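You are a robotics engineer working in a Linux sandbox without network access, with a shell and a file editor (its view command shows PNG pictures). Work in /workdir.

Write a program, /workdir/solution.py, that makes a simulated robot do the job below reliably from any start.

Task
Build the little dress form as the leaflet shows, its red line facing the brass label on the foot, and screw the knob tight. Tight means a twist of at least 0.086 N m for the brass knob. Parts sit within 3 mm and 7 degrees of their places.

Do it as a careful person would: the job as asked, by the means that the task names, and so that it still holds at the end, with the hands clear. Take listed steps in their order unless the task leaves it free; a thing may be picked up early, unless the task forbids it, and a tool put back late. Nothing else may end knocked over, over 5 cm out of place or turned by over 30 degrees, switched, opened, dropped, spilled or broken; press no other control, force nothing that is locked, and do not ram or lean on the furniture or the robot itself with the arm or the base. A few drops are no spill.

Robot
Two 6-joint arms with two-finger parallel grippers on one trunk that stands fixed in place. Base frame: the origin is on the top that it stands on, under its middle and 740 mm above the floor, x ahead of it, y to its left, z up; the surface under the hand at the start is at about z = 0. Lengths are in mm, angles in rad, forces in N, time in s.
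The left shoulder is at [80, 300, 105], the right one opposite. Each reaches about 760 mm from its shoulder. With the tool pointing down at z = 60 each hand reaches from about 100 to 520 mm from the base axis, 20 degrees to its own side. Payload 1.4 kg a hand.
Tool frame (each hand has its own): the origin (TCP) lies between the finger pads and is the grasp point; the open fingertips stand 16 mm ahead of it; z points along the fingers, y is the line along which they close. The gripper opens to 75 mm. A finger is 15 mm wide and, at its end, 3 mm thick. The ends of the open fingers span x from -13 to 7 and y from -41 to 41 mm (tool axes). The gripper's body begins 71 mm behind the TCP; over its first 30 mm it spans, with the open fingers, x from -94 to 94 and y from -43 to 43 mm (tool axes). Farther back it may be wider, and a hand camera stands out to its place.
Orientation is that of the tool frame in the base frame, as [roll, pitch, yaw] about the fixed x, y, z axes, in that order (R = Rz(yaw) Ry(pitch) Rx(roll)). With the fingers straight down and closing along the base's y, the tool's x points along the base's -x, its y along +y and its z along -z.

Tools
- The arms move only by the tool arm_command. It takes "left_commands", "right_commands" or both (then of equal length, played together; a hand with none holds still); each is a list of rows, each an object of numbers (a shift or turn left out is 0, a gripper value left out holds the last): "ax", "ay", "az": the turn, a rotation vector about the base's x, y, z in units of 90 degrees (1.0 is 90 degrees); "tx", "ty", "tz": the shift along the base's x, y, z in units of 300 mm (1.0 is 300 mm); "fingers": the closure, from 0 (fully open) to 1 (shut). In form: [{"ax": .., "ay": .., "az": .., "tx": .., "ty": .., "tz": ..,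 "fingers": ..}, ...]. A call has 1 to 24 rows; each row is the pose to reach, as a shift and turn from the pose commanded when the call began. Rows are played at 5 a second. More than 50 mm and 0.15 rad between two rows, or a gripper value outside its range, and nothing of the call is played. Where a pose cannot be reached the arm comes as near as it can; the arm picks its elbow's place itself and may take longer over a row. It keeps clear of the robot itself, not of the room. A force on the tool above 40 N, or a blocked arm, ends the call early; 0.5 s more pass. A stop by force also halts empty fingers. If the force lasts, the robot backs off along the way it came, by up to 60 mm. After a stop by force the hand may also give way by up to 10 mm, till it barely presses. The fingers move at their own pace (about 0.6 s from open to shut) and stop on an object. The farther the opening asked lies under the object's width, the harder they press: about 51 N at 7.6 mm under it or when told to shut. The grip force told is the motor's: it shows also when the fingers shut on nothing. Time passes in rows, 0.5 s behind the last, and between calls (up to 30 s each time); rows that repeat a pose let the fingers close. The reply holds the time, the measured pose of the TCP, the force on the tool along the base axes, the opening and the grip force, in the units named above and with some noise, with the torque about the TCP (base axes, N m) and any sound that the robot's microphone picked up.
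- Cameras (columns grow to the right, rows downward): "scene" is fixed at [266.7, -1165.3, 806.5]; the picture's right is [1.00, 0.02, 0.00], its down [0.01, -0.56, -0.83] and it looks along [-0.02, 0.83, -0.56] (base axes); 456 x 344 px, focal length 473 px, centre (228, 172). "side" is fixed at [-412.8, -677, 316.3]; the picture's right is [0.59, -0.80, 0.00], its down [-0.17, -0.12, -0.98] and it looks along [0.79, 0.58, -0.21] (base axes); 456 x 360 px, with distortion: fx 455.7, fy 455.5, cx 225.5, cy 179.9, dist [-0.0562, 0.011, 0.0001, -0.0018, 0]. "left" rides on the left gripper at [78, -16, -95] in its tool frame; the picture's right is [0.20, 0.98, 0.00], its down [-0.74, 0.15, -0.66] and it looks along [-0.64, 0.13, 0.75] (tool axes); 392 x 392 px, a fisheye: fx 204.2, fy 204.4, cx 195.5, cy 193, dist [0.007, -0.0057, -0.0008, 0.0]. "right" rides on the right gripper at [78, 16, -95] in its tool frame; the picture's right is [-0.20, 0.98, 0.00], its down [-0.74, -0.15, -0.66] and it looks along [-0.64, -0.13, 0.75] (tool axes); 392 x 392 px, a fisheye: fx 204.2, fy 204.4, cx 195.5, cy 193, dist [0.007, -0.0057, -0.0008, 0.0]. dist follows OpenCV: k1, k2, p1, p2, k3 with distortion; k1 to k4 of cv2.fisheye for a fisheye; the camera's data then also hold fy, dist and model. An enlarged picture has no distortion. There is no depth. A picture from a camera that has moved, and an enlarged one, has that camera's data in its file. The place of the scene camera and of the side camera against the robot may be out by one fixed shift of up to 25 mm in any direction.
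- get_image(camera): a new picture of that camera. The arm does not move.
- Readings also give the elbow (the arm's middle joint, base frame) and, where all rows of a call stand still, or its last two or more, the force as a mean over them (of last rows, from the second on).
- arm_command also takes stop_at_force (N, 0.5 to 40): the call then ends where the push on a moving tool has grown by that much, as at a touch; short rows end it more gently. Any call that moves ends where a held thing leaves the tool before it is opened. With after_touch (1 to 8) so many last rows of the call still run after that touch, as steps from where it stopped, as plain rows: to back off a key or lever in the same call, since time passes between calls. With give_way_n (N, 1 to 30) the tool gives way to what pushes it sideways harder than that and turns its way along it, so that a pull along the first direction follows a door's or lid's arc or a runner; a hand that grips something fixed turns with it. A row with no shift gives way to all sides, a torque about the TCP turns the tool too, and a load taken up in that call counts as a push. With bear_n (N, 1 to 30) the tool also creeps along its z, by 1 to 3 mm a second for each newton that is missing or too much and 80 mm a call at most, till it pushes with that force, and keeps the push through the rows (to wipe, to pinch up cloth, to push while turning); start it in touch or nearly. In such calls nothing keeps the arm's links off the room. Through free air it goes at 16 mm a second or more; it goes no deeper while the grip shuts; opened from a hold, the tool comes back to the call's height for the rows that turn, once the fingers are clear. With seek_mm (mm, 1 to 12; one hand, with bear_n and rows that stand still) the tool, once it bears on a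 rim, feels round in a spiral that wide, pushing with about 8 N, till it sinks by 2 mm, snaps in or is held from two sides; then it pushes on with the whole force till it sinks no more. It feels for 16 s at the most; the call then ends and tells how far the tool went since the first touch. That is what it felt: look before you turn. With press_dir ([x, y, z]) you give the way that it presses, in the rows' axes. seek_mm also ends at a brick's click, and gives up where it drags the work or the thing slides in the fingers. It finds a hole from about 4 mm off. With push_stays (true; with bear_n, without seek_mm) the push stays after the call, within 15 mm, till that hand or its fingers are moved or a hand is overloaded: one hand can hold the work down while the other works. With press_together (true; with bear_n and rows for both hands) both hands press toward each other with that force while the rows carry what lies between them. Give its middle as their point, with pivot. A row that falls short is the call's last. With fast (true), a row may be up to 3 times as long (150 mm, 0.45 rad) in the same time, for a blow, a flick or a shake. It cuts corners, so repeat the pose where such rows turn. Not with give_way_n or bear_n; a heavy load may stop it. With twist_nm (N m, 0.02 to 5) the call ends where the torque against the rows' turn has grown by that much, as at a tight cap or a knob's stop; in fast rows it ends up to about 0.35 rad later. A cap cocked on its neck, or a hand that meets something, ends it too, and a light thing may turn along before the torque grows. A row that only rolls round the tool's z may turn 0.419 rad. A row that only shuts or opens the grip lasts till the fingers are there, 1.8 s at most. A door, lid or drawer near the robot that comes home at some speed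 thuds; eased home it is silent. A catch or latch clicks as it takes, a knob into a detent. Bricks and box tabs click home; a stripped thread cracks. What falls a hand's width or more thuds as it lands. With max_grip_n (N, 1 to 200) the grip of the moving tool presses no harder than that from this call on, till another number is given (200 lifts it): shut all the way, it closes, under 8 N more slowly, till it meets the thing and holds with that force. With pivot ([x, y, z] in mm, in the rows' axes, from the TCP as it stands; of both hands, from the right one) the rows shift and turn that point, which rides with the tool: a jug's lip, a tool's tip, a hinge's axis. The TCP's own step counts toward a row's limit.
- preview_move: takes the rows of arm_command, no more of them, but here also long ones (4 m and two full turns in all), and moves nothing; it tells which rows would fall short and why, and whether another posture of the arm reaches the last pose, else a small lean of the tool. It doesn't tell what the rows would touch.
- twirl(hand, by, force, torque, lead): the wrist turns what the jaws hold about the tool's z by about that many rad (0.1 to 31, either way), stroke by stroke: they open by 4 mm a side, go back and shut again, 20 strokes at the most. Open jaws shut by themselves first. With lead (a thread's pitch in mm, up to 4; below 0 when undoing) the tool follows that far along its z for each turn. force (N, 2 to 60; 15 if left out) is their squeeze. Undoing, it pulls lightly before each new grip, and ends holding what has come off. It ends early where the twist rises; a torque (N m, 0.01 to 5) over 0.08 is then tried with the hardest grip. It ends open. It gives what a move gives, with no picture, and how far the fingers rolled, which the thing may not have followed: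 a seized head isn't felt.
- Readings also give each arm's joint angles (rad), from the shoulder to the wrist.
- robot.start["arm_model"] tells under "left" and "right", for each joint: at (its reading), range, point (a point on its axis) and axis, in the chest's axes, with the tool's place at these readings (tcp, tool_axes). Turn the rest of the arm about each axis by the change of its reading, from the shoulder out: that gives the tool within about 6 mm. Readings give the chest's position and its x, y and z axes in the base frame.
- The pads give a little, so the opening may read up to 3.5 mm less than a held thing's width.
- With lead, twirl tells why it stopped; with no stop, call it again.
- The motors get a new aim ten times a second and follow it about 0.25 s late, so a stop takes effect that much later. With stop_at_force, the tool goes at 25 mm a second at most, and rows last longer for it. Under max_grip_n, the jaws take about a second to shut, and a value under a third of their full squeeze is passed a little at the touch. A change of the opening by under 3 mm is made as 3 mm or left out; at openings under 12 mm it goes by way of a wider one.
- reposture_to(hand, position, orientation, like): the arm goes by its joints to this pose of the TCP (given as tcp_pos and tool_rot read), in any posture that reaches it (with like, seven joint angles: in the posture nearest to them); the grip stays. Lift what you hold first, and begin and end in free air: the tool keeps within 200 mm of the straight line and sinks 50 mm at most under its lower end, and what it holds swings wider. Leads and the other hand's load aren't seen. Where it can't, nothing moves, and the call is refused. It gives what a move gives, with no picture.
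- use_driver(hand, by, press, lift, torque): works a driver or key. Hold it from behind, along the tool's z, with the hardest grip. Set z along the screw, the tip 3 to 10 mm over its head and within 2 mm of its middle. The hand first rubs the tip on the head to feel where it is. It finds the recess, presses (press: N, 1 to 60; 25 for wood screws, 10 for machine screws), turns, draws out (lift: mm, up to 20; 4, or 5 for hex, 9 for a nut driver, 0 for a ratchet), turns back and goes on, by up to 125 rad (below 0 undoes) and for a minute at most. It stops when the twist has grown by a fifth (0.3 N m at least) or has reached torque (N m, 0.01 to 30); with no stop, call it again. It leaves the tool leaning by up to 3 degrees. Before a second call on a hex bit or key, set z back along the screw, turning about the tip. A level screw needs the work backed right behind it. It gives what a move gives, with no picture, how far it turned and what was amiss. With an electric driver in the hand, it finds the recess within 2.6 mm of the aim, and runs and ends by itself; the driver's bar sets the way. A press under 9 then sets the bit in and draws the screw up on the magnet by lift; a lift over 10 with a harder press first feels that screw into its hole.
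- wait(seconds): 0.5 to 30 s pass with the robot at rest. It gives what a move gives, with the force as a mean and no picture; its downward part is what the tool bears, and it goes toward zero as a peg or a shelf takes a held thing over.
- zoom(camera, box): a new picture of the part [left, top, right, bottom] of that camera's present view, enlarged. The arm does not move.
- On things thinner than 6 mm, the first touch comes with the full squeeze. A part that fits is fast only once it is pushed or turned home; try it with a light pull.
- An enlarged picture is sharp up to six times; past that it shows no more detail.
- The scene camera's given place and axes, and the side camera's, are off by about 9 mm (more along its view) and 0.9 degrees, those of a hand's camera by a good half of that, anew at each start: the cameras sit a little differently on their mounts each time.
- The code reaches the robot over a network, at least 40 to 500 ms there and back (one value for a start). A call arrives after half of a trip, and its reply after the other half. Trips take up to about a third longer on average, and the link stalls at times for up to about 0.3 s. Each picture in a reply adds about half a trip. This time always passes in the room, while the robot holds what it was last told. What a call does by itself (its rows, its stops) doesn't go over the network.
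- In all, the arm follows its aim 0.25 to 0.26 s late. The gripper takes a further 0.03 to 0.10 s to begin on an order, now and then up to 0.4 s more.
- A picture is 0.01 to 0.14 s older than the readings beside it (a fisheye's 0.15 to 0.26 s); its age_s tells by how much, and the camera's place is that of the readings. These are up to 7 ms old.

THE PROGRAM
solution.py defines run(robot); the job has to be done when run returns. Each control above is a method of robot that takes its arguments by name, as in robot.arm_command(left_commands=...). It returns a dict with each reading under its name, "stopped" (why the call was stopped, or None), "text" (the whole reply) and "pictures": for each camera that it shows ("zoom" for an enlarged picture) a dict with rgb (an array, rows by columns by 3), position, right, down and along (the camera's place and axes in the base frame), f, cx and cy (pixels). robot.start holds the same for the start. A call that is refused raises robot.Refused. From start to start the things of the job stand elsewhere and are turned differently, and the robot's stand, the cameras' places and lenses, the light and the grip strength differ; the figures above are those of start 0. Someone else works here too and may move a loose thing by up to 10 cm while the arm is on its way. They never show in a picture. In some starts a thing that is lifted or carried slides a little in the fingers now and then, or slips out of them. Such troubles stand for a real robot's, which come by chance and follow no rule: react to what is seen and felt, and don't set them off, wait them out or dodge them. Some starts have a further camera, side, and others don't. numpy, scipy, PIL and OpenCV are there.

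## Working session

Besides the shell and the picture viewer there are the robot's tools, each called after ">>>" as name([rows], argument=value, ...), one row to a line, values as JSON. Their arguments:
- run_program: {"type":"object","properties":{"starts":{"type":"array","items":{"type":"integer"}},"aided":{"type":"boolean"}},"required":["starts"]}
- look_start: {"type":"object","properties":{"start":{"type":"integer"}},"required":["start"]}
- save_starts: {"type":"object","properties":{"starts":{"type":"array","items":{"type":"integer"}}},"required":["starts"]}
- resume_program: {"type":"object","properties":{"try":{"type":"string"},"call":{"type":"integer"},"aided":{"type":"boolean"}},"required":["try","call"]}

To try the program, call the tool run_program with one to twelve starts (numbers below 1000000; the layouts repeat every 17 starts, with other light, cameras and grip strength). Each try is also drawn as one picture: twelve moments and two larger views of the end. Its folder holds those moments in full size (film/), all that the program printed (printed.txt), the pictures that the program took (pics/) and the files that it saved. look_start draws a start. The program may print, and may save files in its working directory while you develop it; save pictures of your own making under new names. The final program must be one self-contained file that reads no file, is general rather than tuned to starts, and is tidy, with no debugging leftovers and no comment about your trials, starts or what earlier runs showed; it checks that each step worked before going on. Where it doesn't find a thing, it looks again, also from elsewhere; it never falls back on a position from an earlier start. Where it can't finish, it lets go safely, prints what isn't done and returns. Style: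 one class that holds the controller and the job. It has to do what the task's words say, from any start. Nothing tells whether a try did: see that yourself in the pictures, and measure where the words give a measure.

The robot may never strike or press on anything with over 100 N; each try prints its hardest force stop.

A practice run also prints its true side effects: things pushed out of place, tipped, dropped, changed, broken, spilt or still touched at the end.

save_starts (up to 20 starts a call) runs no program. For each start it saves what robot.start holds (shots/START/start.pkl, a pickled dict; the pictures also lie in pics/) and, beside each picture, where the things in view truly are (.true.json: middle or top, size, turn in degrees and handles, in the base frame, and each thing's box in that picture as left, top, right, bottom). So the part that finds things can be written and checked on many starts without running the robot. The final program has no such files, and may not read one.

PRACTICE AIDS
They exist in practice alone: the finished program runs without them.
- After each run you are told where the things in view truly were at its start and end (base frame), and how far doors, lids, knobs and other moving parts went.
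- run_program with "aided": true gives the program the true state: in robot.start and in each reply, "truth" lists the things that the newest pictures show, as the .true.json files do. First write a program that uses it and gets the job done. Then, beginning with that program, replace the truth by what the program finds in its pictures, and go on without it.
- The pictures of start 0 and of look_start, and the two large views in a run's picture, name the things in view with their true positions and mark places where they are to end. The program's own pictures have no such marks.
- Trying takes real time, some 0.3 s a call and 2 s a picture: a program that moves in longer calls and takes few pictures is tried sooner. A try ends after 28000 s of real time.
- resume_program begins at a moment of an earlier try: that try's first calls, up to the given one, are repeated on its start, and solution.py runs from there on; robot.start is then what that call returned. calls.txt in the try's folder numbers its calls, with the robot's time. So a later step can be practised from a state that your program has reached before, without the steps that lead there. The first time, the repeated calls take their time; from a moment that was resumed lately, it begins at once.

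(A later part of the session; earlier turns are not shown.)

```bash
cd /workdir && cat src/d_core.py src/e_plan.py
```

```text
def hand_shapes():
    """The finger on the tool's +y side with its pad at y = 0, and the gripper's body."""
    return (loft([(z, a, b, b, x) for z, a, b, x in FINGER], 'black', oblong()),
            loft([(-200, 50, 40, 0, -44), (-62, 50, 46, 0, -44)], 'black', oblong()))


class Unfinished(Exception):
    """The job cannot go on; the message tells why."""


def require(condition, trouble):
    if not condition:
        raise Unfinished(trouble)


class DressForm:
    """Holds the robot's controller and does the job with it."""

    def __init__(self, robot):
        self.robot = robot
        self.reading = robot.start
        self.shapes = part_shapes()
        self.finger, self.palm = hand_shapes()
        self.random = np.random.default_rng(0)
        self.poses = {}  # in the base frame, or in the tool's frame while held
        self.holder = {}
        self.rested = {}  # where each part lay before it was last picked up
        self.hints = {}  # where to seek a lost part first
        self.upset = set()  # the parts that may have fallen over
        self.unread = set()  # the sections whose front is not certain yet
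        self.built = ['foot']
        self.cards = [(440, -900, 900)]  # (x of the front edge, lowest y, highest y) of what stands at the far side
        self.wall = 600  # y of the wall on the left
        self.slots = {name: slice(54 + 6 * i, 60 + 6 * i) for i, name in enumerate(ORDER)}
        self.cov = np.zeros((54 + 6 * len(ORDER),) * 2)
        self.arms = {}
        for i, hand in enumerate(SIDES):
            angles = self.read_angles(hand) - JOINT_PLAY
            self.arms[hand] = Record(errors=ARM_MEAN.copy(), slot=slice(27 * i, 27 * i + 27), angles=angles,
                                     goal=angles, aim=angles, heading=np.ones(6), table=None,
                                     lag=np.outer([-1, 1], JOINT_LAG + JOINT_PLAY))
            self.cov[self.arms[hand].slot, self.arms[hand].slot] = np.diag(ARM_SPREAD ** 2)
            # The readings are zeroed in the home posture: there the fingertips are where they are read.
            tool, jacobian = self.tool(hand)
            miss = (tool_at(hand, angles) - tool)[:3, 3] @ tool[:3, :3]
            self.update(jacobian[:3], np.eye(3), miss)

    # ------------------------------------------------------------ the belief

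    def tool(self, hand, camera=False):
        """Where a tool (or its camera) truly is, and how that depends on the filter's state."""
        arm = self.arms[hand]
        nudges = ARM_SPREAD * 1e-3
        errors = arm.errors + np.vstack([0 * nudges, np.diag(nudges)])
        frames = true_tool(hand, arm.angles, errors)
        if camera:
            frames = frames @ true_mount(hand, errors)
        jacobian = np.zeros((6, len(self.cov)))
        jacobian[:, arm.slot] = step_of(inverse(frames[0]) @ frames[1:]).T / nudges
        return frames[0], jacobian

    def part(self, name):
        """Where a part is in the base frame, and how that depends on the filter's state."""
        own = np.eye(len(self.cov))[self.slots[name]]
        if name not in self.holder:
            return self.poses[name], own
        tool, jacobian = self.tool(self.holder[name])
        return tool @ self.poses[name], own + adjoint(inverse(self.poses[name])) @ jacobian

    def update(self, jacobian, information, pull):
        """A Kalman step for a measurement in information form."""
        cross = self.cov @ jacobian.T
        gain = cross @ inverse(np.eye(len(pull)) + information @ jacobian @ cross)
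        change = gain @ pull
        self.cov -= gain @ information @ cross.T
        self.cov = (self.cov + self.cov.T) / 2
        for arm in self.arms.values():
            arm.errors += change[arm.slot]
        for name in self.poses:
            self.poses[name] = self.poses[name] @ pose(change[self.slots[name]])

    def believe(self, name, frame, spread, jacobian=None):
        """Sets a part's pose anew; with a jacobian it shares the errors of what it was derived from."""
        slot = self.slots[name]
        jacobian = np.zeros((6, len(self.cov))) if jacobian is None else jacobian
        rows = jacobian @ self.cov
        self.cov[slot], self.cov[:, slot] = rows, rows.T
        self.cov[slot, slot] = rows @ jacobian.T + np.diag(np.square(spread))
        self.poses[name] = frame

    def doubt(self, name, spread):
        self.cov[self.slots[name], self.slots[name]] += np.diag(np.square(spread))

    def angles_to(self, hand, tool):
        """The readings at which the tool truly has these poses."""
        errors = self.arms[hand].errors
        angles = angles_for(hand, inverse(stand_of(hand, errors)) @ tool @ inverse(pose(errors[WOBBLE])))
        return angles - bent_by(errors, angles - bent_by(errors, angles))

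    # ------------------------------------------------------------ moving

    def read_angles(self, hand):
        tool = at(*self.reading[hand + '_tcp_pos'])
        tool[:3, :3] = Rotation.from_euler('xyz', self.reading[hand + '_tool_rot']).as_matrix()
        joints = np.array(self.reading[hand + '_joint angles'])[[0, 1, 3, 4, 5, 6]]
        return joints + np.nan_to_num(angles_for(hand, tool) - joints).clip(-0.005, 0.005) / 2

    def gap(self, hand):
        return self.reading[hand + '_finger_gap']

    def take_reading(self, reply):
        self.reading = reply
        for hand, arm in self.arms.items():
            angles = self.read_angles(hand) - JOINT_PLAY * arm.heading
            moved = np.abs(angles - arm.angles).max()
            arm.angles = angles
            if moved > 0:
                keep = 0.8 * np.exp(-moved / 0.3)
                index = np.arange(len(self.cov))[arm.slot][WOBBLE]
                arm.errors[WOBBLE] *= keep
                self.cov[index] *= keep
                self.cov[:, index] *= keep
                self.cov[index, index] += (1 - keep ** 2) * ARM_SPREAD[WOBBLE] ** 2

    def send(self, hand, aims, fingers=None, **options):
        """Plays joint aims as rows, one each; returns whether they all were reached."""
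        arm = self.arms[hand]
        for first in range(0, len(aims), 21):
            start, frames = tool_at(hand, arm.aim), tool_at(hand, np.array(aims[first:first + 21]))
            steps = np.c_[(frames - start)[:, :3, 3] / 300, step_of(frames @ inverse(start))[:, 3:] / (90 * DEG)]
            rows = [dict(zip(('tx', 'ty', 'tz', 'ax', 'ay', 'az'), step.tolist())) for step in steps]
            if fingers is not None:
                for row in rows:
                    row['fingers'] = float(fingers)
            self.take_reading(self.robot.arm_command(**{hand + '_commands': rows}, **options))
            arm.aim = aims[first + len(rows) - 1]
            if self.reading['stopped'] or 'out of reach' in self.reading['text']:
                self.regain(hand)
                return False
        return True

    def regain(self, hand):
        """Makes the arm's command known again, as it is lost when a call ends early."""
        arm = self.arms[hand]
        arm.aim = arm.goal = arm.angles.clip(JOINT_LOW + 0.01, JOINT_HIGH - 0.01)
        tool = tool_at(hand, arm.aim)
        try:
            self.take_reading(self.robot.reposture_to(
                hand=hand, position=tool[:3, 3].tolist(), like=np.insert(arm.aim, 2, 0).tolist(),
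                orientation=Rotation.from_matrix(tool[:3, :3]).as_euler('xyz').tolist()))
        except self.robot.Refused:
            pass

    def follow(self, hand, path, pace=40.0, rest=1, learn=0.6, **options):
        """Moves through joint angles at `pace` mm a row, aiming ahead of each joint by its friction."""
        arm = self.arms[hand]
        begin, aims = arm.goal, [arm.aim]
        for goal in self.between(hand, [arm.goal, *path], pace)[1:]:
            arm.heading = np.where((arm.goal - goal) * arm.heading > 0.0015, -arm.heading, arm.heading)
            arm.goal = np.where((goal - arm.goal) * arm.heading > 0, goal, arm.goal)
            aim = arm.goal + np.where(arm.heading > 0, arm.lag[1], arm.lag[0])
            aims.append(aim.clip(JOINT_LOW + 0.005, JOINT_HIGH - 0.005))
        aims = self.between(hand, aims, 47)[1:]
        if not self.send(hand, aims + aims[-1:] * rest, **options):
            return False
        if learn:
            miss = (arm.goal - arm.angles).clip(-0.012, 0.012)
            shared = min(0.6, np.abs(arm.goal - begin).max() / 0.4)
            arm.lag += learn * miss * np.where(np.outer([-1, 1], arm.heading) > 0, 1, shared)
            middle, width = arm.lag.mean(0), np.ptp(arm.lag, axis=0).clip(JOINT_LAG, 4 * JOINT_LAG)
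            arm.lag = middle.clip(-0.03, 0.03) + np.outer([-0.5, 0.5], width)
            arm.goal = arm.goal - miss
        return True

    @staticmethod
    def between(hand, path, pace):
        """The path with enough joint angles put in for steps of at most `pace` mm."""
        dense = [path[0]]
        for a, b in zip(path, path[1:]):
            frames = tool_at(hand, np.linspace(a, b, 9))
            steps = step_of(inverse(frames[:-1]) @ frames[1:])
            length = 8 * np.linalg.norm(steps.reshape(-1, 2, 3) * [[1], [330]], axis=2).max()
            dense += list(np.linspace(a, b, int(length / pace) + 2)[1:])
        return dense

    def line_to(self, hand, tool):
        """Joint angles along the straight way from where the tool is meant to be to that pose."""
        start = true_tool(hand, self.arms[hand].goal, self.arms[hand].errors)
        step = step_of(inverse(start) @ tool)
        count = int(max(np.linalg.norm(step[:3]) / 15, np.linalg.norm(step[3:]) / 0.08)) + 1
        return self.angles_to(hand, start @ pose(np.linspace(0 * step, step, count + 1)[1:]))

    def press(self, hand, direction, rows, force):
        """Lets the tool creep straight on, about 3 mm a row, till it pushes with that force; returns how far it went."""
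        arm, start = self.arms[hand], self.tool(hand)[0]
        ends = tool_at(hand, self.angles_to(hand, at(*np.outer(direction, [0, 10])) @ start))[:, :3, 3]
        way = unit(ends[1] - ends[0])
        whole = self.send(hand, [arm.aim] * rows, bear_n=force, press_dir=way.tolist())
        went = (self.tool(hand)[0] - start)[:3, 3] @ direction
        if whole:
            arm.aim, arm.goal = angles_for(hand, at(*went * way) @ tool_at(hand, arm.aim)), arm.angles
        return went

    def set_jaws(self, hand, gap, force=200):
        rows = 3 if force > 100 else 7 if force > 8 else 14
        return self.send(hand, [self.arms[hand].aim] * rows, np.clip(1 - gap / OPEN_GAP, 0, 1), max_grip_n=force)

    # ------------------------------------------------------------ looking

    def picture(self, hand, points=None):
        """A picture from a hand's camera: all of its view, or enlarged around points in the base frame."""
        arm = self.arms[hand]
        if points is None:
            data = self.robot.get_image(camera=hand)['pictures'][hand]
        else:
            pixels = project(arm.lens, carry(inverse(self.tool(hand, True)[0]), points))
            low, high = pixels.min(0).clip(0, arm.lens.size), pixels.max(0).clip(0, arm.lens.size)
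            half = np.clip((high - low).max() / 2 + 5, 33, 130)
            middle = ((low + high) / 2).clip(half, arm.lens.size - half)
            data = self.robot.zoom(camera=hand, box=[*(middle - half).tolist(), *(middle + half).tolist()])
            data = data['pictures']['zoom']
        return as_picture(data, arm.table)

    def blockers(self, hand, skip=None):
        """The solids that may hide things from a camera, each with its pose in the camera's frame."""
        back = inverse(self.tool(hand, True)[0])
        found = [(self.finger, back @ self.tool(h)[0] @ at(y=side * self.gap(h) / 2) @ np.diag([1, side, 1, 1]), 1.2)
                 for h in SIDES for side in (1, -1)] + [(self.palm, back @ self.tool(h)[0], 1.2) for h in SIDES]
        skipped = [id(solid) for solid in self.shapes.get(skip, ())]
        for name in self.poses:
            frame = back @ self.part(name)[0]
            found += [(solid, frame, 0.3) for solid in self.shapes[name] if id(solid) not in skipped]
        return [(solid, inverse(frame), grow) for solid, frame, grow in found]

    @staticmethod
    def unblocked(points, blockers):
        free = points[:, 2] > 15
        for solid, back, grow in blockers:
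            free &= ~hides(solid, back[:3, 3], carry(back, points), grow)
        return free

    def edges(self, name, frame, picture, blockers, count):
        """About `count` samples of a part's visible edges, for its pose in the camera's frame."""
        eye, solids = inverse(frame)[:3, 3], self.shapes[name]
        spacing = 9 * max(solid.radius for solid in solids) / np.linalg.norm(eye) / count
        for _ in range(2):
            found = []
            for solid in solids:
                samples = edge_samples(solid, eye, max(spacing, 1.5 / picture.focal[0]))
                free = np.ones(len(samples['point']), bool)
                for other in solids:
                    if other is not solid:
                        free &= ~hides(other, eye, samples['point'])
                found.append({key: value[free] for key, value in samples.items()})
            found = {key: np.concatenate([f[key] for f in found]) for key in found[0]}
            seen = carry(frame, found['point'])
            free = shows(picture, project(picture, seen), 5)
            free[free] = self.unblocked(seen[free], blockers)
            if not 2 < free.sum() < count / 2:
                break
            spacing *= max(0.2, free.sum() / count)
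        if free.sum() < 12:
            return None
        edges = Record(**{key: value[free] for key, value in found.items()}, share=free.mean())
        edges.pixel = project(picture, seen[free])
        slopes = np.stack([project(picture, seen[free] + 0.01 * axis) - edges.pixel for axis in frame[:3, :3].T], -1)
        normal = unit((slopes @ edges.along[..., None])[..., 0])[:, ::-1] * [1, -1]
        gradient = (normal[:, None] @ slopes)[:, 0] * 100
        sign = np.where((gradient * edges.outward).sum(1) < 0, -1, 1)[:, None]
        edges.normal = normal * sign
        edges.jacobian = np.c_[gradient, np.cross(edges.point, gradient)] * sign
        return edges

    def search(self, name, frame, cov, picture, blockers, tries=600):
        """The likeliest change of a part's pose by its colours alone, with its score from 0 to 1."""
        edges = self.edges(name, frame, picture, blockers, 70)
        if edges is None:
            return np.zeros(6), 0.0
        size = np.ptp(edges.pixel, axis=0).max()
        values, vectors = np.linalg.eigh(cov)
        root = vectors * np.sqrt(values.clip(0))
        mean, scatter = np.zeros(6), 1.3 * np.eye(6)
        for width in (0.09, 0.05, 0.03):
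            draws = mean + self.random.normal(size=(tries, 6)) @ scatter
            draws[0] = mean
            pixels = project(picture, carry(frame @ pose(draws @ root.T), edges.point)).swapaxes(0, 1)
< truncated lines 288-449 >
...           if not len(stops):
                continue
            first, last = stops[free(start, stops)], stops[free(stops, goal)]
            ways = sorted(([a, b, goal] for a in first for b in last),
                          key=lambda way: np.linalg.norm(np.diff([start] + way, axis=0), axis=1).sum())
            for way in ways[:25]:
                if free(way[0], way[1]):
                    return way
        return None

    def move(self, hand, goal, pace=40.0):
        way = self.route(hand, goal) if room_in_joints(goal) > 0.01 else None
        if way is None or not self.follow(hand, way, pace, rest=2):
            return False
        arrived = np.linalg.norm((tool_at(hand, self.arms[hand].angles) - tool_at(hand, goal))[:3, 3]) < 25
        if not arrived:
            self.regain(hand)
        return arrived

    def rise(self, hand, tool):
        """Moves to a pose, raised over all that stands on the table if the arm reaches that high."""
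        return any(self.move(hand, self.angles_to(hand, at(z=max(0, height - tool[2, 3])) @ tool))
                   for height in (150, 115, 0))

    def travel(self, hand, goal):
        """Moves to these readings; a low tool goes up first if it has far to go."""
        tool = self.tool(hand)[0]
        if tool[2, 3] < 130 and np.linalg.norm((tool_at(hand, goal) - tool)[:2, 3]) > 70:
            self.rise(hand, tool)
        return self.move(hand, goal)

    def approach(self, hand, tool):
        """Travels to a pose from high above it, after a look whether anything has been moved."""
        if self.tool(hand)[0][2, 3] < 130:
            self.rise(hand, self.tool(hand)[0])
        return (self.rise(hand, tool) and self.review(hand, self.picture(hand))
                and self.move(hand, self.angles_to(hand, tool), 22))

    def glide(self, hand, tool, pace=15.0, **options):
        """Moves the tool straight to a pose nearby."""
        way = self.line_to(hand, tool)
        return room_in_joints(way).min() > 0.005 and self.follow(hand, way, pace, **options)

    def park(self, hand):
        return np.abs(self.arms[hand].goal - PARKED).max() < 0.01 or self.travel(hand, PARKED)

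    def settle(self, hand, tool, learn):
        """Comes down onto a pose with every joint arriving from one side, which makes friction repeatable."""
        goal, above = self.angles_to(hand, at(z=[0, 6]) @ tool)
        heading = np.where(np.abs(goal - above) > 0.001, np.sign(goal - above), self.arms[hand].heading)
        back = goal - heading * np.maximum(np.abs(goal - above), 0.009)
        return room_in_joints(goal) > 0.005 and self.follow(hand, [back, back, goal], 6, learn=learn)

    def rate(self, hand, tools, lifts, gaps, axially=False, **options):
        """From 0 to 1: how well an arm can take these tool poses, each withdrawn by each of the lifts."""
        angles = self.angles_to(hand, withdrawn(tools[..., None, :, :], np.array(lifts), axially))
        score = ((room_in_joints(angles).min(-1) - 0.03) / 0.15).clip(0, 1)
        gaps = np.broadcast_to(gaps, score.shape)
        for gap in np.unique(gaps):
            for i in range(len(lifts)):
                able = np.argwhere((score > 0) & (gaps == gap))
                for first in range(0, len(able), 400):
                    some = tuple(able[first:first + 400].T)
                    free = self.clearance(hand, angles[some][:, i], gap, partner=PARKED, **options)
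                    score[some] = np.minimum(score[some], ((free - 1) / 10).clip(0, 1))
        return score * (1 - 0.05 * np.nan_to_num(np.abs(angles[..., 0, 4:] - JOINT_ZERO[4:]).sum(-1)))

    def take_view(self, hand, points, slopes, distances, prefer, partners=()):
        """Brings a hand's camera to where it has a free sight of all the points; false if there is no such place.

        It looks down and stands off within the limits `slopes` and `distances`.  `prefer` scores (n, 3) unit
        directions toward the camera, and `partners` are postures that the other arm is yet to take.
        """
        arm, other = self.arms[hand], self.other(hand)
        limits = np.array([(-np.pi, np.pi), np.radians(slopes), distances, (-2, 2), (-0.6, 0.6), (0, 0.35)])
        bearing, slope, distance, roll, aside, raised = self.random.uniform(*limits.T, (20000, 6)).T
        sights = at(*points.mean(0)) @ pointing(bearing, 90 * DEG - slope) @ at(z=-distance, yaw=roll)
        eyes = sights @ at(roll=aside, pitch=raised)
        tools = eyes @ at(*np.negative(CAMERA_MOUNT[hand][:3]))
        angles = self.angles_to(hand, tools)
        score = (prefer(-sights[:, :3, 2]) - distance / 500 - 0.15 * np.abs(aside) - 0.05 * np.abs(roll)
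                 - 0.04 * np.abs(np.nan_to_num(angles) - arm.goal).max(1))
        able = np.flatnonzero(room_in_joints(angles) > 0.06)
        shown = shows(arm.lens, project(arm.lens, carry(inverse(tools[able] @ pose(CAMERA_MOUNT[hand])), points)), 15)
        seen = carry(inverse(eyes[able]), points)
        able = able[(shown & (seen[..., 0] > -0.5 * seen[..., 2])).all(1)]  # the fingers hide what lies lower
        able = able[np.argsort(-score[able])]
        middles, radii = (part[:-2 * len(FINGER_BALLS)] for part in self.balls(other, self.arms[other].angles, loaded=False))
        for point in points:
            line = eyes[able, None, :3, 3] + np.linspace(0, 0.85, 12)[:, None] * (point - eyes[able, None, :3, 3])
            able = able[ball_gaps(line, np.linspace(0, 10, 12), middles, radii) > 0]
        for first in range(0, len(able), 150):
            some = able[first:first + 150]
            free = np.min([self.clearance(hand, angles[some], partner=partner) for partner in (None, *partners)], 0) > 22
            if free.any() and self.travel(hand, angles[some[free.argmax()]]):
                return True
        return False

    # ------------------------------------------------------------ choosing grasps

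    @staticmethod
    def grasps(name):
        """The ways to grip a part: the tool's poses in its frame, the widths, and how good they are for placing it."""
        z, y, width = GRIP[name]
        tilts = np.arange(-177, 181, 3 if name in ROUND else 6)
        heights = np.interp(np.abs(tilts), [70, 110], [z, z if name == 'knob' else HEIGHT[name] - z])
        holds = [(z, y, width, yaw, tilt, 1) for yaw in ([0] if name in ROUND else [0, 180]) for z, tilt in zip(heights, tilts)]
        if name == 'shoulder':
            holds += [(55, 0, 5.5, yaw, tilt, 0.55) for yaw in range(0, 360, 30) for tilt in range(-45, 112, 6)]
        elif name in KEYED:
            holds += [(HEIGHT[name] + 11.5, 0, 21.9 if yaw % 180 else 11.9, yaw, tilt, 0.7)
                      for yaw in range(0, 360, 90) for tilt in range(-45, 88, 6)]
        z, y, widths, yaw, tilt, worth = np.array(holds, float).T
        worth *= np.select([tilt < -45, tilt > 85], [0.55, 0.7], 1) * (1 - 0.002 * np.abs(tilt - (70 if name == 'knob' else 33)))
        tools = at(y=y, z=z) @ pointing(yaw * DEG, tilt * DEG)
        if name in KEYED:  # by top and underside, beside the tenon: for one that lies on its side
            x, y, turn, roll = np.reshape(np.meshgrid([-20, 20], [-8, 8], np.arange(0, 121, 15) * DEG, [-1, 1]), (4, -1))
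            yaw = np.arctan2(-y * np.sin(turn), -x * 0.4 * np.cos(turn))
            flat = at(x, y, HEIGHT[name] / 2) @ pointing(yaw, 90 * DEG) @ at(yaw=roll * 90 * DEG)
            tools, widths, worth = np.vstack([tools, flat]), np.r_[widths, 0 * x + HEIGHT[name]], np.r_[worth, 0 * x]
        return Record(tools=tools @ at(z=-9), widths=widths, worth=worth)

    @staticmethod
    def spins(name, frame):
        """The turns about its own axis that leave a part the same, and the jaws level."""
        if name not in ROUND:
            return np.array([0, np.pi] if name == 'plate' else [0])
        if abs(frame[2, 2]) < 0.8:
            return np.arctan2(frame[2, 1], frame[2, 0]) + np.array([0, np.pi])
        return np.arange(0, 360, 15) * DEG

    def seat(self, name):
        """Where a part belongs, with the height of its peg's tip above that."""
        peg = PEG[name]
        height = sum(HEIGHT[n] for n in ORDER[ORDER.index(peg):ORDER.index(name)])
        return self.poses[peg] @ at(z=height), PEG_TIP[peg] - height

    def rate_grasps(self, hand, name, frames, tools, widths, on_stack=False):
        """For each of (n, 4, 4) places of a part and each grasp: the score and the best spin."""
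        spins = self.spins(name, frames[0])
        lifts = [0, self.seat(name)[1] + ARRIVAL[-1]] if on_stack else [0, HOVER / 2, HOVER]
        score = self.rate(hand, frames[:, None, None] @ at(yaw=spins)[:, None] @ tools, lifts, opening(widths),
                          on_edge(name, frames[0]), near=self.built[-2:] + [PEG[name]], moved=name)
        return score.max(1), spins[score.argmax(1)]

    def room_at(self, name, spots):
        """How far spots are from the other parts on the table."""
        return np.min([distance_to(self.shapes[n][0], carry(inverse(frame), np.atleast_2d(spots)))
                       for n, frame in self.poses.items() if n != name and n not in self.holder], 0)

    def free_places(self, name, lying=False):
        """Poses in which a part may be set down on the table, the roomiest first."""
        spots = np.stack(np.meshgrid(np.arange(210, 451, 30), np.arange(-450, 451, 30), 15), -1).reshape(-1, 3)
        room = np.minimum(self.room_at(name, spots), 90 - np.hypot(spots[:, 0] - 330, spots[:, 1] / 3) / 10)
        chosen = []
        for i in np.argsort(-room):
            if room[i] > 58 and len(chosen) < 8 and all(np.linalg.norm(spots[i] - spot) > 85 for spot in chosen):
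                chosen.append(spots[i])
        rests = resting_poses(name, self.shapes[name], TIPS[name][0] * lying)
        return np.array([at(*spot[:2]) @ rest for spot in chosen for rest in rests]).reshape(-1, 4, 4)

    def plan(self, name):
        """The best next carry of a part: to the stack, to a place from where that is possible, or to the other hand."""
        grasps, frame = self.grasps(name), self.poses[name]
        take, give, plans = {}, {}, []

        def propose(way, score, hand, k, place=np.eye(4)):
            spin = at(yaw=take[hand][1][0, k])
            plans.append(Record(way=way, score=score, hand=hand, grip=spin @ grasps.tools[k], width=grasps.widths[k],
                                place=place @ inverse(spin)))

        for hand in SIDES:
            take[hand] = self.rate_grasps(hand, name, frame[None], grasps.tools, grasps.widths)
            give[hand] = self.rate_grasps(hand, name, self.seat(name)[0][None], grasps.tools, grasps.widths, True)
            score = np.minimum(take[hand][0][0], give[hand][0][0]) * grasps.worth
            propose('stack', score.max(), hand, score.argmax())
            score = 0.1 * take[hand][0][0] * np.where(np.isin(grasps.widths, [GRIP[name][2], HEIGHT[name]]), 1, 0.3)
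            propose('hand', score.max(), hand, score.argmax())
        places = self.free_places(name, name == 'knob' and tilt_of(frame) > 0.5)
        direct = max(plan.score for plan in plans if plan.way == 'stack')
        if direct < 0.5 and len(places):
            def through(hand, ends):
                """The score of each place with the best grasp that also suits the other end of the way."""
                ks = np.flatnonzero(ends > 0)
                ks = ks[np.argsort(-ends[ks] * grasps.worth[ks])][:40]
                if not len(ks):
                    return np.zeros((3, len(places)))
                score, turns = self.rate_grasps(hand, name, places, grasps.tools[ks], grasps.widths[ks])
                score = np.minimum(score, ends[ks]) * grasps.worth[ks]
                best = score.argmax(1)
                return score.max(1), ks[best], turns[range(len(places)), best]

            onward = np.max([through(hand, give[hand][0][0])[0] for hand in SIDES], 0)
            for hand in SIDES:
                first, ks, turns = through(hand, take[hand][0][0])
                score = 0.75 * np.minimum(first, onward) ** 0.8 * np.maximum(first, onward) ** 0.2 * (onward > 1.3 * direct)
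                i = score.argmax()
                propose('table', score[i], hand, int(ks[i]), places[i] @ at(yaw=turns[i]))
        best = max(plans, key=lambda plan: plan.score)
        return best if best.score > 0 else None

    def second_grasps(self, name):
        """The grasps of a held part that leave room between the hands: their poses, widths and worth."""
        giver, grasps = self.holder[name], self.grasps(name)
        spins = self.spins(name, np.eye(4))
        grips = (at(yaw=spins)[:, None] @ grasps.tools).reshape(-1, 4, 4)
        widths, room = np.tile(grasps.widths, len(spins)), np.full(len(grips), 9.0)
        for width in np.unique(widths):
            some, held = widths == width, self.gap(giver)
            for gaps, back in (((opening(width), held), 20), ((opening(width), held), 0), ((width, opening(held)), 0),
                               ((width, held), 0)):
                taking, giving = map(hand_balls, (self.other(giver), giver), gaps)
                radii = [balls[:, 3] + 8 * (balls[:, 3] > 11) for balls in (taking, giving)]
                middles = carry(self.poses[name] @ grips[some] @ at(z=-back), taking[:, :3])
                room[some] = np.minimum(room[some], ball_gaps(middles, radii[0], giving[:, :3], radii[1]))
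        upright = np.where(tilt_of(grips) > 140 * DEG, 1, 0.1)
        return grips[room > 2], widths[room > 2], (room * upright)[room > 2]

    def meeting(self, name):
        """How the free hand can take a held part in the air, best so that it can then set it down upright."""
        giver, (grips, widths, worth) = self.holder[name], self.second_grasps(name)
        taker = self.other(giver)
        limits = np.array([(230, 420), (-200, 200), (150, 340), (-2.2, 0.6), (0.2, 2.2), (-np.pi, np.pi)])
        x, y, z, yaw, tilt, roll = self.random.uniform(*limits.T, (6000, 6)).T
        offers = at(x, y, z) @ pointing(yaw * SIDES[giver], tilt) @ at(yaw=roll)
        offers = offers[np.hypot(*(offers[:, :2, 3] - self.poses['foot'][:2, 3]).T) > 130]
        offers = offers[self.rate(giver, offers, [-15, 0, 35], OPEN_GAP, True) > 0.6][:400]
        ks = np.argsort(-worth * self.random.uniform(size=len(worth)))[:100]
        tools = (offers @ self.poses[name])[:, None] @ grips[ks]
        scores = self.rate(taker, tools, [0, 70], OPEN_GAP, True).clip(max=0.7) * worth[ks] * (600 - offers[:, 2:3, 3])
        for i, j in np.argwhere(scores > 0)[np.argsort(-scores[scores > 0])]:
            offer = self.angles_to(giver, offers[i])
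            links = [part[:11] for part in self.balls(giver, offer)]
            if ball_gaps(*self.balls(taker, self.angles_to(taker, tools[i, j])), *links) > 20:
                return Record(offer=offer, grip=grips[ks[j]], width=widths[ks[j]], score=scores[i, j])
        return None
```

```bash
cd /workdir && sed -n 285,378p src/d_core.py; sed -n 1,75p src/e_plan.py
```

```text
            draws = mean + self.random.normal(size=(tries, 6)) @ scatter
            draws[0] = mean
            pixels = project(picture, carry(frame @ pose(draws @ root.T), edges.point)).swapaxes(0, 1)
            step = max(1.3, width * size) * edges.normal[:, None]
            inside, outside = sample(picture.colour, pixels - step), sample(picture.colour, pixels + step)
            beyond = np.where((edges.outer < 0)[:, None], 1 - likeness(outside, edges.inner),
                              likeness(outside, edges.outer))
            scores = (likeness(inside, edges.inner) * (0.3 + 0.7 * beyond)).mean(0)
            best = np.argsort(0.002 * (draws ** 2).sum(1) - scores)[:max(8, tries // 30)]
            mean = draws[best[0]]
            scatter = np.linalg.cholesky(np.cov(draws[best].T) * 0.7 + 1e-6 * np.eye(6)).T
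        return root @ mean, scores[best[0]]

    def match(self, name, frame, cov, picture, blockers, change):
        """Fits a part's edges to a picture, starting from a change of its pose."""
        scale = 1.0 if picture.lens is None else 0.6
        for reach, blur in ((9, 3.5), (5, 1.8), (4, 1.1)):
            edges = self.edges(name, frame @ pose(change), picture, blockers, 260)
            if edges is None:
                return None
            offsets, scores = find_edges(picture, edges, max(3, int(reach * scale)))
            blur, start, rows = max(0.8, blur * scale), change, np.arange(len(offsets))
            for _ in range(4):
                moved = edges.jacobian @ (change - start)
                weights = scores * np.exp(-0.5 * ((offsets - moved[:, None]) / blur) ** 2)
                best = weights.argmax(1)
                trust = weights[rows, best] / (weights.sum(1) + 0.08)
                weighted = edges.jacobian.T * trust / (2 * blur ** 2)
                information = weighted @ edges.jacobian
                pull = weighted @ (offsets[rows, best] + edges.jacobian @ start)
                change = cov @ np.linalg.solve(np.eye(6) + information @ cov, pull)
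        sight = unit(edges.point.mean(0) - inverse(frame)[:3, 3])
        size = np.linalg.norm(edges.pixel.std(0) / picture.focal)
        return Record(change=change, information=information, pull=pull, edges=edges, trust=trust,
                      quality=(trust > 0.4).mean(), share=edges.share, depth=np.r_[sight, 0, 0, 0] * SIZE_SPREAD / size)

    def in_view(self, name, hand):
        """A part's pose in a camera's frame, and how that depends on the filter's state."""
        (camera, of_camera), (part, of_part) = self.tool(hand, True), self.part(name)
        frame = inverse(camera) @ part
        return frame, of_part - adjoint(inverse(frame)) @ of_camera

    def leeway(self, name):
        """How far a part may have been shifted unnoticed."""
        if name in self.holder:
            return 4 * IN_JAWS
        return ON_STACK if name in self.built[1:] else on_table(self.poses[name], 4, 0.08)

    def measure(self, name, hand, picture, least=0.55, fine=False):
        """Measures a part in a picture: True if it is there, False if not, and None if it is hidden.

        A fine measurement only refines the pose, and of the mounted shoulder it takes the stud alone.
        """
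        frame, jacobian = self.in_view(name, hand)
        shape = 'stud' if fine and name == 'shoulder' and name in self.built else name
        cov, blockers = jacobian @ self.cov @ jacobian.T, self.blockers(hand, shape)
        edges = self.edges(shape, frame, picture, blockers, 70)
        if edges is None:
            return None
        unsure = np.sqrt(np.median(((edges.jacobian @ cov) * edges.jacobian).sum(1)))
        if shape == name and edges.share < (0.2 if unsure > 3 else 0.05):
            return None

        def best_fit(cov, searches):
            starts = [np.zeros(6)] + [self.search(shape, frame, cov, picture, blockers)[0] for _ in range(searches)]
            fits = [self.match(shape, frame, cov, picture, blockers, start) for start in starts]
            return max(filter(None, fits), key=lambda fit: fit.quality, default=Record(quality=0))

        fit = best_fit(cov, int(unsure > 1.2))
        if fit.quality < 0.85 and edges.share > 0.15 and not fine:
            shifted = best_fit(cov + np.diag(self.leeway(name) ** 2), 2)
            if shifted.quality > max(fit.quality + 0.13, least + 0.15):
                self.doubt(name, self.leeway(name))
                fit = shifted
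        if fit.quality < least:
            return False if edges.share > 0.25 else None
        self.absorb(fit, jacobian)
        return True

    def absorb(self, fit, jacobian):
        soften = inverse(np.eye(6) + fit.information @ (np.diag(SHAPE_SPREAD ** 2) + np.outer(fit.depth, fit.depth)))
        self.update(jacobian, soften @ fit.information, soften @ fit.pull)

    def look_at(self, hand, names, points=None):
        """Measures parts in one enlarged picture, which shows these points or else the whole parts."""
        if points is None:
            points = np.vstack([self.corners(name) for name in names])
        picture = self.picture(hand, points)
        return [self.measure(name, hand, picture) for name in names]

    def corners(self, name, margin=4):
        points = np.vstack([solid.points for solid in self.shapes[name]])
        box = np.meshgrid(*zip(points.min(0) - margin, points.max(0) + margin))
        return carry(self.part(name)[0], np.stack(box, -1).reshape(-1, 3))

    # ------------------------------------------------------------ finding free ways

    @staticmethod
    def other(hand):
        return 'left' if hand == 'right' else 'right'

    def balls(self, hand, angles, gap=OPEN_GAP, loaded=True):
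        """Where the balls of an arm, and of what it holds, truly are at these readings."""
        errors = self.arms[hand].errors
        load = [np.c_[carry(self.poses[name], balls[:, :3]), balls[:, 3]] for name, holder in self.holder.items()
                if holder == hand and loaded for balls in map(filling, self.shapes[name])]
        true = angles_for(hand, true_tool(hand, angles, errors))
        return arm_balls(hand, np.where(np.isnan(true), angles, true), gap, load)

    def clearance(self, hand, angles, gap=OPEN_GAP, near=None, moved=None, partner=None):
        """How far an arm stays from everything, for (n, 6) readings.

        `near` lists parts that the fingers are about to work on: they may then come close to those and
        to the table.  `moved` is a part to leave out, and `partner` the other arm's posture.
        """
        other = self.other(hand)
        read, radii = arm_balls(hand, angles, gap)
        least = np.minimum(ball_gaps(read[:, 11:], radii[11:], BODY_BALLS[:, :3], BODY_BALLS[:, 3]),
                           ball_gaps(read[:, 16:], radii[16:], read[:, 2:6], radii[2:6]))
        middles, radii = self.balls(hand, angles, gap, near is None)
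        middles, radii = middles[:, 4:], radii[4:]
        beside = self.balls(other, self.arms[other].angles if partner is None else partner)
        least = np.minimum(least, ball_gaps(middles, radii, *beside) - 8)
        allowed = np.zeros(len(radii))
        if near is not None:
            allowed[-2 * len(FINGER_BALLS):] = 12
        floor = 90 if self.missing() and self.tool(hand)[0][2, 3] > 140 else 0
        gaps = np.minimum(middles[..., 2] + allowed - floor, self.wall - middles[..., 1])
        for front, low, high in self.cards:
            ahead = np.maximum(0.94 * (front - middles[..., 0]) + 0.34 * middles[..., 2], middles[..., 2] - 275)
            aside = np.abs(middles[..., 1] - (low + high) / 2) - (high - low) / 2
            gaps = np.minimum(gaps, corner_distance(ahead, aside) + allowed)
        for name, frame in self.poses.items():
            if name == moved or name in self.holder:
                continue
            close = ((middles - frame[:3, 3]) ** 2).sum(-1) < 170 ** 2
            local = carry(inverse(frame), middles[close])
            distance = np.min([distance_to(solid, local) for solid in self.shapes[name]], 0)
            if near is not None and name in near:
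                distance += np.broadcast_to(allowed, close.shape)[close]
            elif near is None and name in self.built:
                distance -= 8  # the stack topples at a touch
            gaps[close] = np.minimum(gaps[close], distance)
        return np.minimum(least, (gaps - radii).min(-1))

    def route(self, hand, goal):
        """Joint angles that lead to the goal through free air, or None."""
        start, gap = self.arms[hand].goal, self.gap(hand)
        ends = self.clearance(hand, np.array([start, goal]), gap)

        def free(a, b):
            """Whether the straight ways from the postures a to b are free; near the ends they may be tight."""
            way = a[..., None, :] + np.linspace(0, 1, 22)[:, None] * (b - a)[..., None, :]
            needed = np.minimum(16, np.min([end - 1.5 + 25 * np.linalg.norm(way - angles, axis=-1)
                                            for end, angles in zip(ends, (start, goal))], 0))
            return (self.clearance(hand, way.reshape(-1, 6), gap).reshape(needed.shape) > needed).all(-1)

        if free(start, goal):
            return [goal]
        for spread in (0.15, 0.3, 0.5, 0.8):
            share = self.random.choice([0, 0.2, 0.5, 0.8, 1], (90, 1))
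            stops = start + share * (goal - start) + spread * (self.random.normal(size=(90, 6)) - [0, 0.7, 0.5, 0, 0, 0])
            stops = stops[room_in_joints(stops) > 0.03]
            stops = stops[self.clearance(hand, stops, gap) > 16]
            if not len(stops):
                continue
            first, last = stops[free(start, stops)], stops[free(stops, goal)]
            ways = sorted(([a, b, goal] for a in first for b in last),
                          key=lambda way: np.linalg.norm(np.diff([start] + way, axis=0), axis=1).sum())
```

```bash
cd /workdir && cat src/f_find.py
```

```text
    # ------------------------------------------------------------ finding the parts

    def loose(self):
        """The parts that stand on the table by themselves."""
        return [name for name in ORDER if name not in self.built[1:] and name not in self.holder]

    def missing(self):
        return [name for name in self.loose() if name not in self.poses]

    def past_robot(self, hand, points):
        """Which points in the base frame no link of the robot hides from a hand's camera."""
        eye, other = self.tool(hand, True)[0][:3, 3], self.other(hand)
        own = [part[:11] for part in self.balls(hand, self.arms[hand].angles)]
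        middles, radii = (np.concatenate(group) for group in zip(
            own, self.balls(other, self.arms[other].angles, loaded=False), (BODY_BALLS[:, :3], BODY_BALLS[:, 3])))
        ray = points - eye
        along = (unit(ray) @ (middles - eye).T).clip(0, np.linalg.norm(ray, axis=1)[:, None])
        square = ((middles - eye) ** 2).sum(1) - 2 * along * (unit(ray) @ (middles - eye).T) + along ** 2
        return (square > radii ** 2).all(1)

    def open_table(self, hand, picture):
        """A mask of the pixels that look down at the table past the robot and the known parts."""
        camera = self.tool(hand, True)[0]
        pixels = np.stack(np.meshgrid(*[np.arange(0.5, size, 2) for size in picture.size]), -1)
        sight = rays(picture, pixels.reshape(-1, 2))
        drop = -sight @ camera[2, :3]
        free = (drop > 0.3) & shows(picture, pixels, 1).ravel()
        points = sight[free] * (camera[2, 3] / drop[free])[:, None]
        free[free] = self.unblocked(points, self.blockers(hand)) & self.past_robot(hand, carry(camera, points))
        mask = cv2.resize(free.reshape(pixels.shape[:2]).astype(np.float32), picture.size.tolist())
        return cv2.erode(mask, np.ones((3, 3)))

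    def candidates(self, hand, picture):
        """Spots where a missing part's paint shows amid the table's: (score, name, x, y), the best first."""
        camera, mask, found = self.tool(hand, True)[0], self.open_table(hand, picture), []
        near = np.hypot(np.linalg.norm(CELLS - camera[:2, 3], axis=-1), camera[2, 3]) < 500
        table = likeness(picture.colour, PAINT['table'], 5)
        for name in self.missing():
            paint, height, inner, outer = MARKS[name]
            paints = [paint, 'cream'] if name in self.upset and name in SECTIONS else [paint]
            painted = np.max([likeness(picture.colour, PAINT[paint]) for paint in paints], 0)
            layers = np.dstack([painted * (1 - table) * mask, table * mask, mask])
            own, bare, seen = from_above(picture, camera, layers, height)
            own, bare, seen = ring_mean(own, 0, inner), ring_mean(bare, outer, outer + 12), ring_mean(seen, outer, outer + 12)
            bare /= seen + 0.01
            score = own * np.minimum(bare, 0.8) * (near & (own > 0.45) & (seen > 0.4))
            peaks = (score > 0) & (score == cv2.dilate(score, np.ones((15, 15))))
            peaks &= bare > (0.6 if len(self.missing()) > 2 else 0.4)
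            found += sorted(((score[i, j], name, *CELLS[i, j]) for i, j in np.argwhere(peaks)), reverse=True)[:3]
        return sorted(found, reverse=True)

    def fit_anew(self, name, spot, hand, picture):
        """The best fit of a part that rests on the table near a spot; after a fall it may lie or lean anyhow."""
        blockers, upset = self.blockers(hand), name in self.upset

        def trial(seed, leaning):
            slack = leaning * np.array([3, 3, 3, 0.15, 0.15, 0.15])
            self.believe(name, seed, on_table(seed, 6, 0.2) + slack)
            frame, jacobian = self.in_view(name, hand)
            del self.poses[name]
            return Record(name=name, seed=seed, slack=slack, frame=frame, cov=jacobian @ self.cov @ jacobian.T)

        def judged(t, change):
            t.fit = self.match(name, t.frame, t.cov, picture, blockers, change)
            t.quality = t.fit.quality - 0.04 * t.slack.any() if t.fit and t.fit.share > 0.7 else 0
            if name == 'foot' and t.quality and not self.label_shown(t.frame @ pose(t.fit.change), picture, blockers):
                t.quality *= 0.8
            return t

        results = []
        for tip in [0] + TIPS[name] * (upset or name == 'knob'):
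            trials = [trial(at(*spot) @ rest, upset) for rest in resting_poses(name, self.shapes[name], tip)]
            found = [(t, *self.search(name, t.frame, t.cov, picture, blockers, 400)) for t in trials]
            for t, change, _ in sorted(found, key=lambda f: -f[2])[:4]:
                results += [judged(trial(t.seed, leaning), change) for leaning in {False, upset}]
        return max(results, key=lambda t: t.quality)

    def colours_on(self, solid, faces, across, frame, picture, blockers, squareness):
        """The colours along strips through those of a solid's faces that the camera sees squarely enough."""
        points = carry(frame, solid.centres[faces, None] + np.outer(across, [1, 0, 0]))
        middles = points[:, len(across) // 2]
        facing = -(solid.normals[faces] @ frame[:3, :3].T * unit(middles)).sum(1)
        seen = (facing > squareness) & shows(picture, project(picture, middles))
        for i in (0, len(across) // 2, -1):
            seen &= self.unblocked(points[:, i], blockers)
        return sample(picture.colour, project(picture, points))[seen]

    def label_shown(self, frame, picture, blockers):
        """Whether the brass label lies where this pose of the foot has it."""
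        colours = self.colours_on(self.shapes['foot'][2], [-1], np.arange(-20, 21, 5), frame, picture, blockers, 0.2)
        return likeness(colours, PAINT['label']).sum() > 5.4

    def front_shown(self, name, hand, picture):
        """1 if the red line is on the side where a section's pose has it, -1 if it is not, and 0 if that is unclear."""
        solid, frame, blockers = self.shapes[name][0], self.in_view(name, hand)[0], self.blockers(hand, name)
        line = np.flatnonzero((solid.paints == PAINT['red']) & (np.roll(solid.paints, 1) == PAINT['cream']))
        votes = []
        for side, faces in ((1, line), (-1, line - 20)):
            strips = self.colours_on(solid, faces, np.arange(-7, 8), frame, picture, blockers, 0.55)
            cream = (likeness(strips, PAINT['cream'], 16) > 0.5).sum(1)
            contrast = np.sort(strips[..., 2])[:, 10] - strips[:, 3:12, 2].min(1)
            votes += [side] * ((contrast > 0.3) & (cream > 5)).sum() + [-side] * ((contrast < 0.2) & (cream > 12)).sum()
        return np.sign(sum(votes)) * (len(votes) > 1 and len(set(votes)) == 1)

    def examine(self, name):
        """Looks squarely at one of a section's long sides, to tell its front from its back by the red line."""
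        frame = self.poses[name]
        points = (frame @ at(x=[-25, 25], z=10))[:, :3, 3]
        hands = sorted(SIDES, key=lambda hand: -SIDES[hand] * frame[1, 3])

        def squarely(toward):
            free = np.min([self.room_at(name, points.mean(0) + way * toward) for way in (45, 70, 100, 140)], 0) > 8
            return 2 * np.abs(toward @ frame[:3, 1]).clip(max=0.9) + free + toward @ whim

        for attempt, hand in enumerate(hands * 5):
            whim = 0.06 * attempt * self.random.normal(size=3)
            self.park(self.other(hand))
            if not self.take_view(hand, points, (15, 85), (150, 330), squarely):
                continue
            self.doubt(name, on_table(frame, 1, 0.03))
            picture = self.picture(hand, self.corners(name))
            seen = self.measure(name, hand, picture)
            if seen is False:
                return self.lose(name)
            front = seen and self.front_shown(name, hand, picture)
            if front == -1:
                flip = at(y=2 * self.shapes[name][0].middle[1], yaw=np.pi)
                self.believe(name, self.poses[name] @ flip, on_table(frame, 1.5, 0.03), adjoint(flip) @ self.part(name)[1])
                self.measure(name, hand, picture)
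            if front:
                return self.unread.discard(name)
        raise Unfinished(f'the red line of the {name} cannot be made out')

    def discover(self, hand, picture):
        """Looks closely at whatever may be a missing part, and takes it in if its shape is clear."""
        spots = self.candidates(hand, picture)
        while spots:
            spot = np.array(spots[0][2:])
            here = [s for s in spots if np.hypot(*(s[2:] - spot)) < 32]
            spots = [s for s in spots if s not in here]
            here = [s for s in here if s[1] not in self.poses]
            if not here:
                continue
            box = np.meshgrid(*np.outer([1, 1], [-1, 1]) * (max(MARKS[s[1]][3] for s in here) + 5), [0, 45])
            close = self.picture(hand, np.stack(box, -1).reshape(-1, 3) + [*spot, 0])
            best = max((self.fit_anew(s[1], s[2:], hand, close) for s in here), key=lambda trial: trial.quality)
            if best.quality > 0.7:
                self.hints[best.name] = np.r_[spot, 0]
            if best.quality > 0.8:
                self.believe(best.name, best.seed, on_table(best.seed, 100, 1) + best.slack)
                self.absorb(best.fit, self.in_view(best.name, hand)[1])
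                self.unread |= {best.name} & set(KEYED[1:])
                for name in self.built[1:] if best.name == 'foot' else ():
                    self.expect_seated(name)

    def review(self, hand, picture):
        """Checks the loose parts in a wide picture and seeks the missing ones; true if none had moved."""
        eye, gone = self.tool(hand, True)[0][:3, 3], []
        distances = {name: np.linalg.norm(self.poses[name][:3, 3] - eye) for name in self.loose() if name in self.poses}
        for name in sorted(distances, key=lambda n: distances[n] / MARKS[n][3]):
            if (distances[name] < 500 and self.past_robot(hand, self.corners(name)).all()
                    and self.measure(name, hand, picture) is False):
                gone.append(name)
        gone = [name for name in gone if self.look_at(hand, [name], self.corners(name, 12))[0] is False]
        gone = [name for name in gone if name != 'foot' or len(self.built) < 4]
        for name in gone:
            self.lose(name)
        if self.missing():
            self.discover(hand, picture)
        return not gone

    def survey(self):
        """Looks over the whole table, which also calibrates the arms and shows where the cards stand."""
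        views = []
        for hand, arm in self.arms.items():
            self.regain(hand)
            data = self.robot.get_image(camera=hand)['pictures'][hand]
            arm.table = np.median(log_colour(data['rgb'])[20:150, 60:330].reshape(-1, 3), 0)
            arm.lens = as_picture(data, arm.table)
            self.glide(hand, at(x=-40, z=55) @ self.tool(hand)[0] @ at(pitch=-0.2))
        for hand, side in SIDES.items():
            for x, y, yaw, tilt in SURVEY:
                if self.travel(hand, angles_for(hand, at(x, y * side, 180) @ pointing(yaw * side * DEG, tilt * DEG))):
                    picture = self.picture(hand)
                    self.review(hand, picture)
                    views.append((hand, self.arms[hand].angles, picture, self.open_table(hand, picture)))
            self.park(hand)
        self.map_table(views)

    def map_table(self, views):
        """Finds the cards and the side wall: they hide the table's top in all the wide pictures."""
        layers = 0
        for hand, angles, picture, mask in views:
            camera = true_tool(hand, angles, self.arms[hand].errors) @ true_mount(hand, self.arms[hand].errors)
            layers += from_above(picture, camera, np.dstack([likeness(picture.colour, PAINT['table']) * mask, mask]), 0)
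        hidden, xs, ys = layers[0] < 0.42 * layers[1], CELLS[:, 0, 0], CELLS[0, :, 1]
        beside = hidden[(xs > 60) & (xs < 420)].mean(0) > 0.7
        self.wall = ys[beside & (ys > 450)].min(initial=ys[-1])
        deep = cv2.erode(np.uint8(hidden), np.ones((150 // CELL, 1)), anchor=(0, 0)) > 0
        fronts = np.where(deep & ~beside & (xs[:, None] > 380), xs[:, None], 999).min(0)
        self.cards = []
        for first, last in runs_of(fronts < 680):
            if last - first > 60 // CELL:
                fronts[first:last] = median_filter(fronts[first:last], 200 // CELL)  # a part may stand before a card
                pieces = np.array_split(np.arange(first, last), (last - first) * CELL // 100 + 1)
                self.cards += [(fronts[piece].min() - 5, ys[piece[0]] - 3, ys[piece[-1]] + 3) for piece in pieces]

    def find_missing(self):
        """Seeks each missing part near where it was last seen, then all over the table, from ever other sides."""
        for attempt in range(60):
            if not self.missing():
                return
            name = self.missing()[0]
            if attempt > 11 and len(self.built) > 1:
                self.upset.add(name)
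            fell_on_stack = name == ORDER[len(self.built)] and attempt % 6 == 1
            hint = self.hints.get(name)
            if hint is None or attempt % 12 > 5:
                hint = self.random.uniform([100, -520, 0], [560, 520, 0])
            if fell_on_stack:
                points, limits = (self.seat(name)[0] @ at(z=[-20, 50]))[:, :3, 3], [(5, 40), (160, 320)]
            else:
                points, limits = hint[None] * [1, 1, 0], [(42, 66), (240, 360)]
            side = unit(self.random.normal(size=3) * [1, 1, 0])
            for hand in sorted(SIDES, key=lambda h: -SIDES[h] * points[0, 1] + self.random.normal() * 100):
                self.park(self.other(hand))
                if self.take_view(hand, points, *limits, lambda toward: toward @ side):
                    if fell_on_stack:
                        self.seek_on_stack(name, [hand])
                    self.review(hand, self.picture(hand))
                    break
        require(not self.missing(), 'not found: ' + ', '.join(self.missing()))
```

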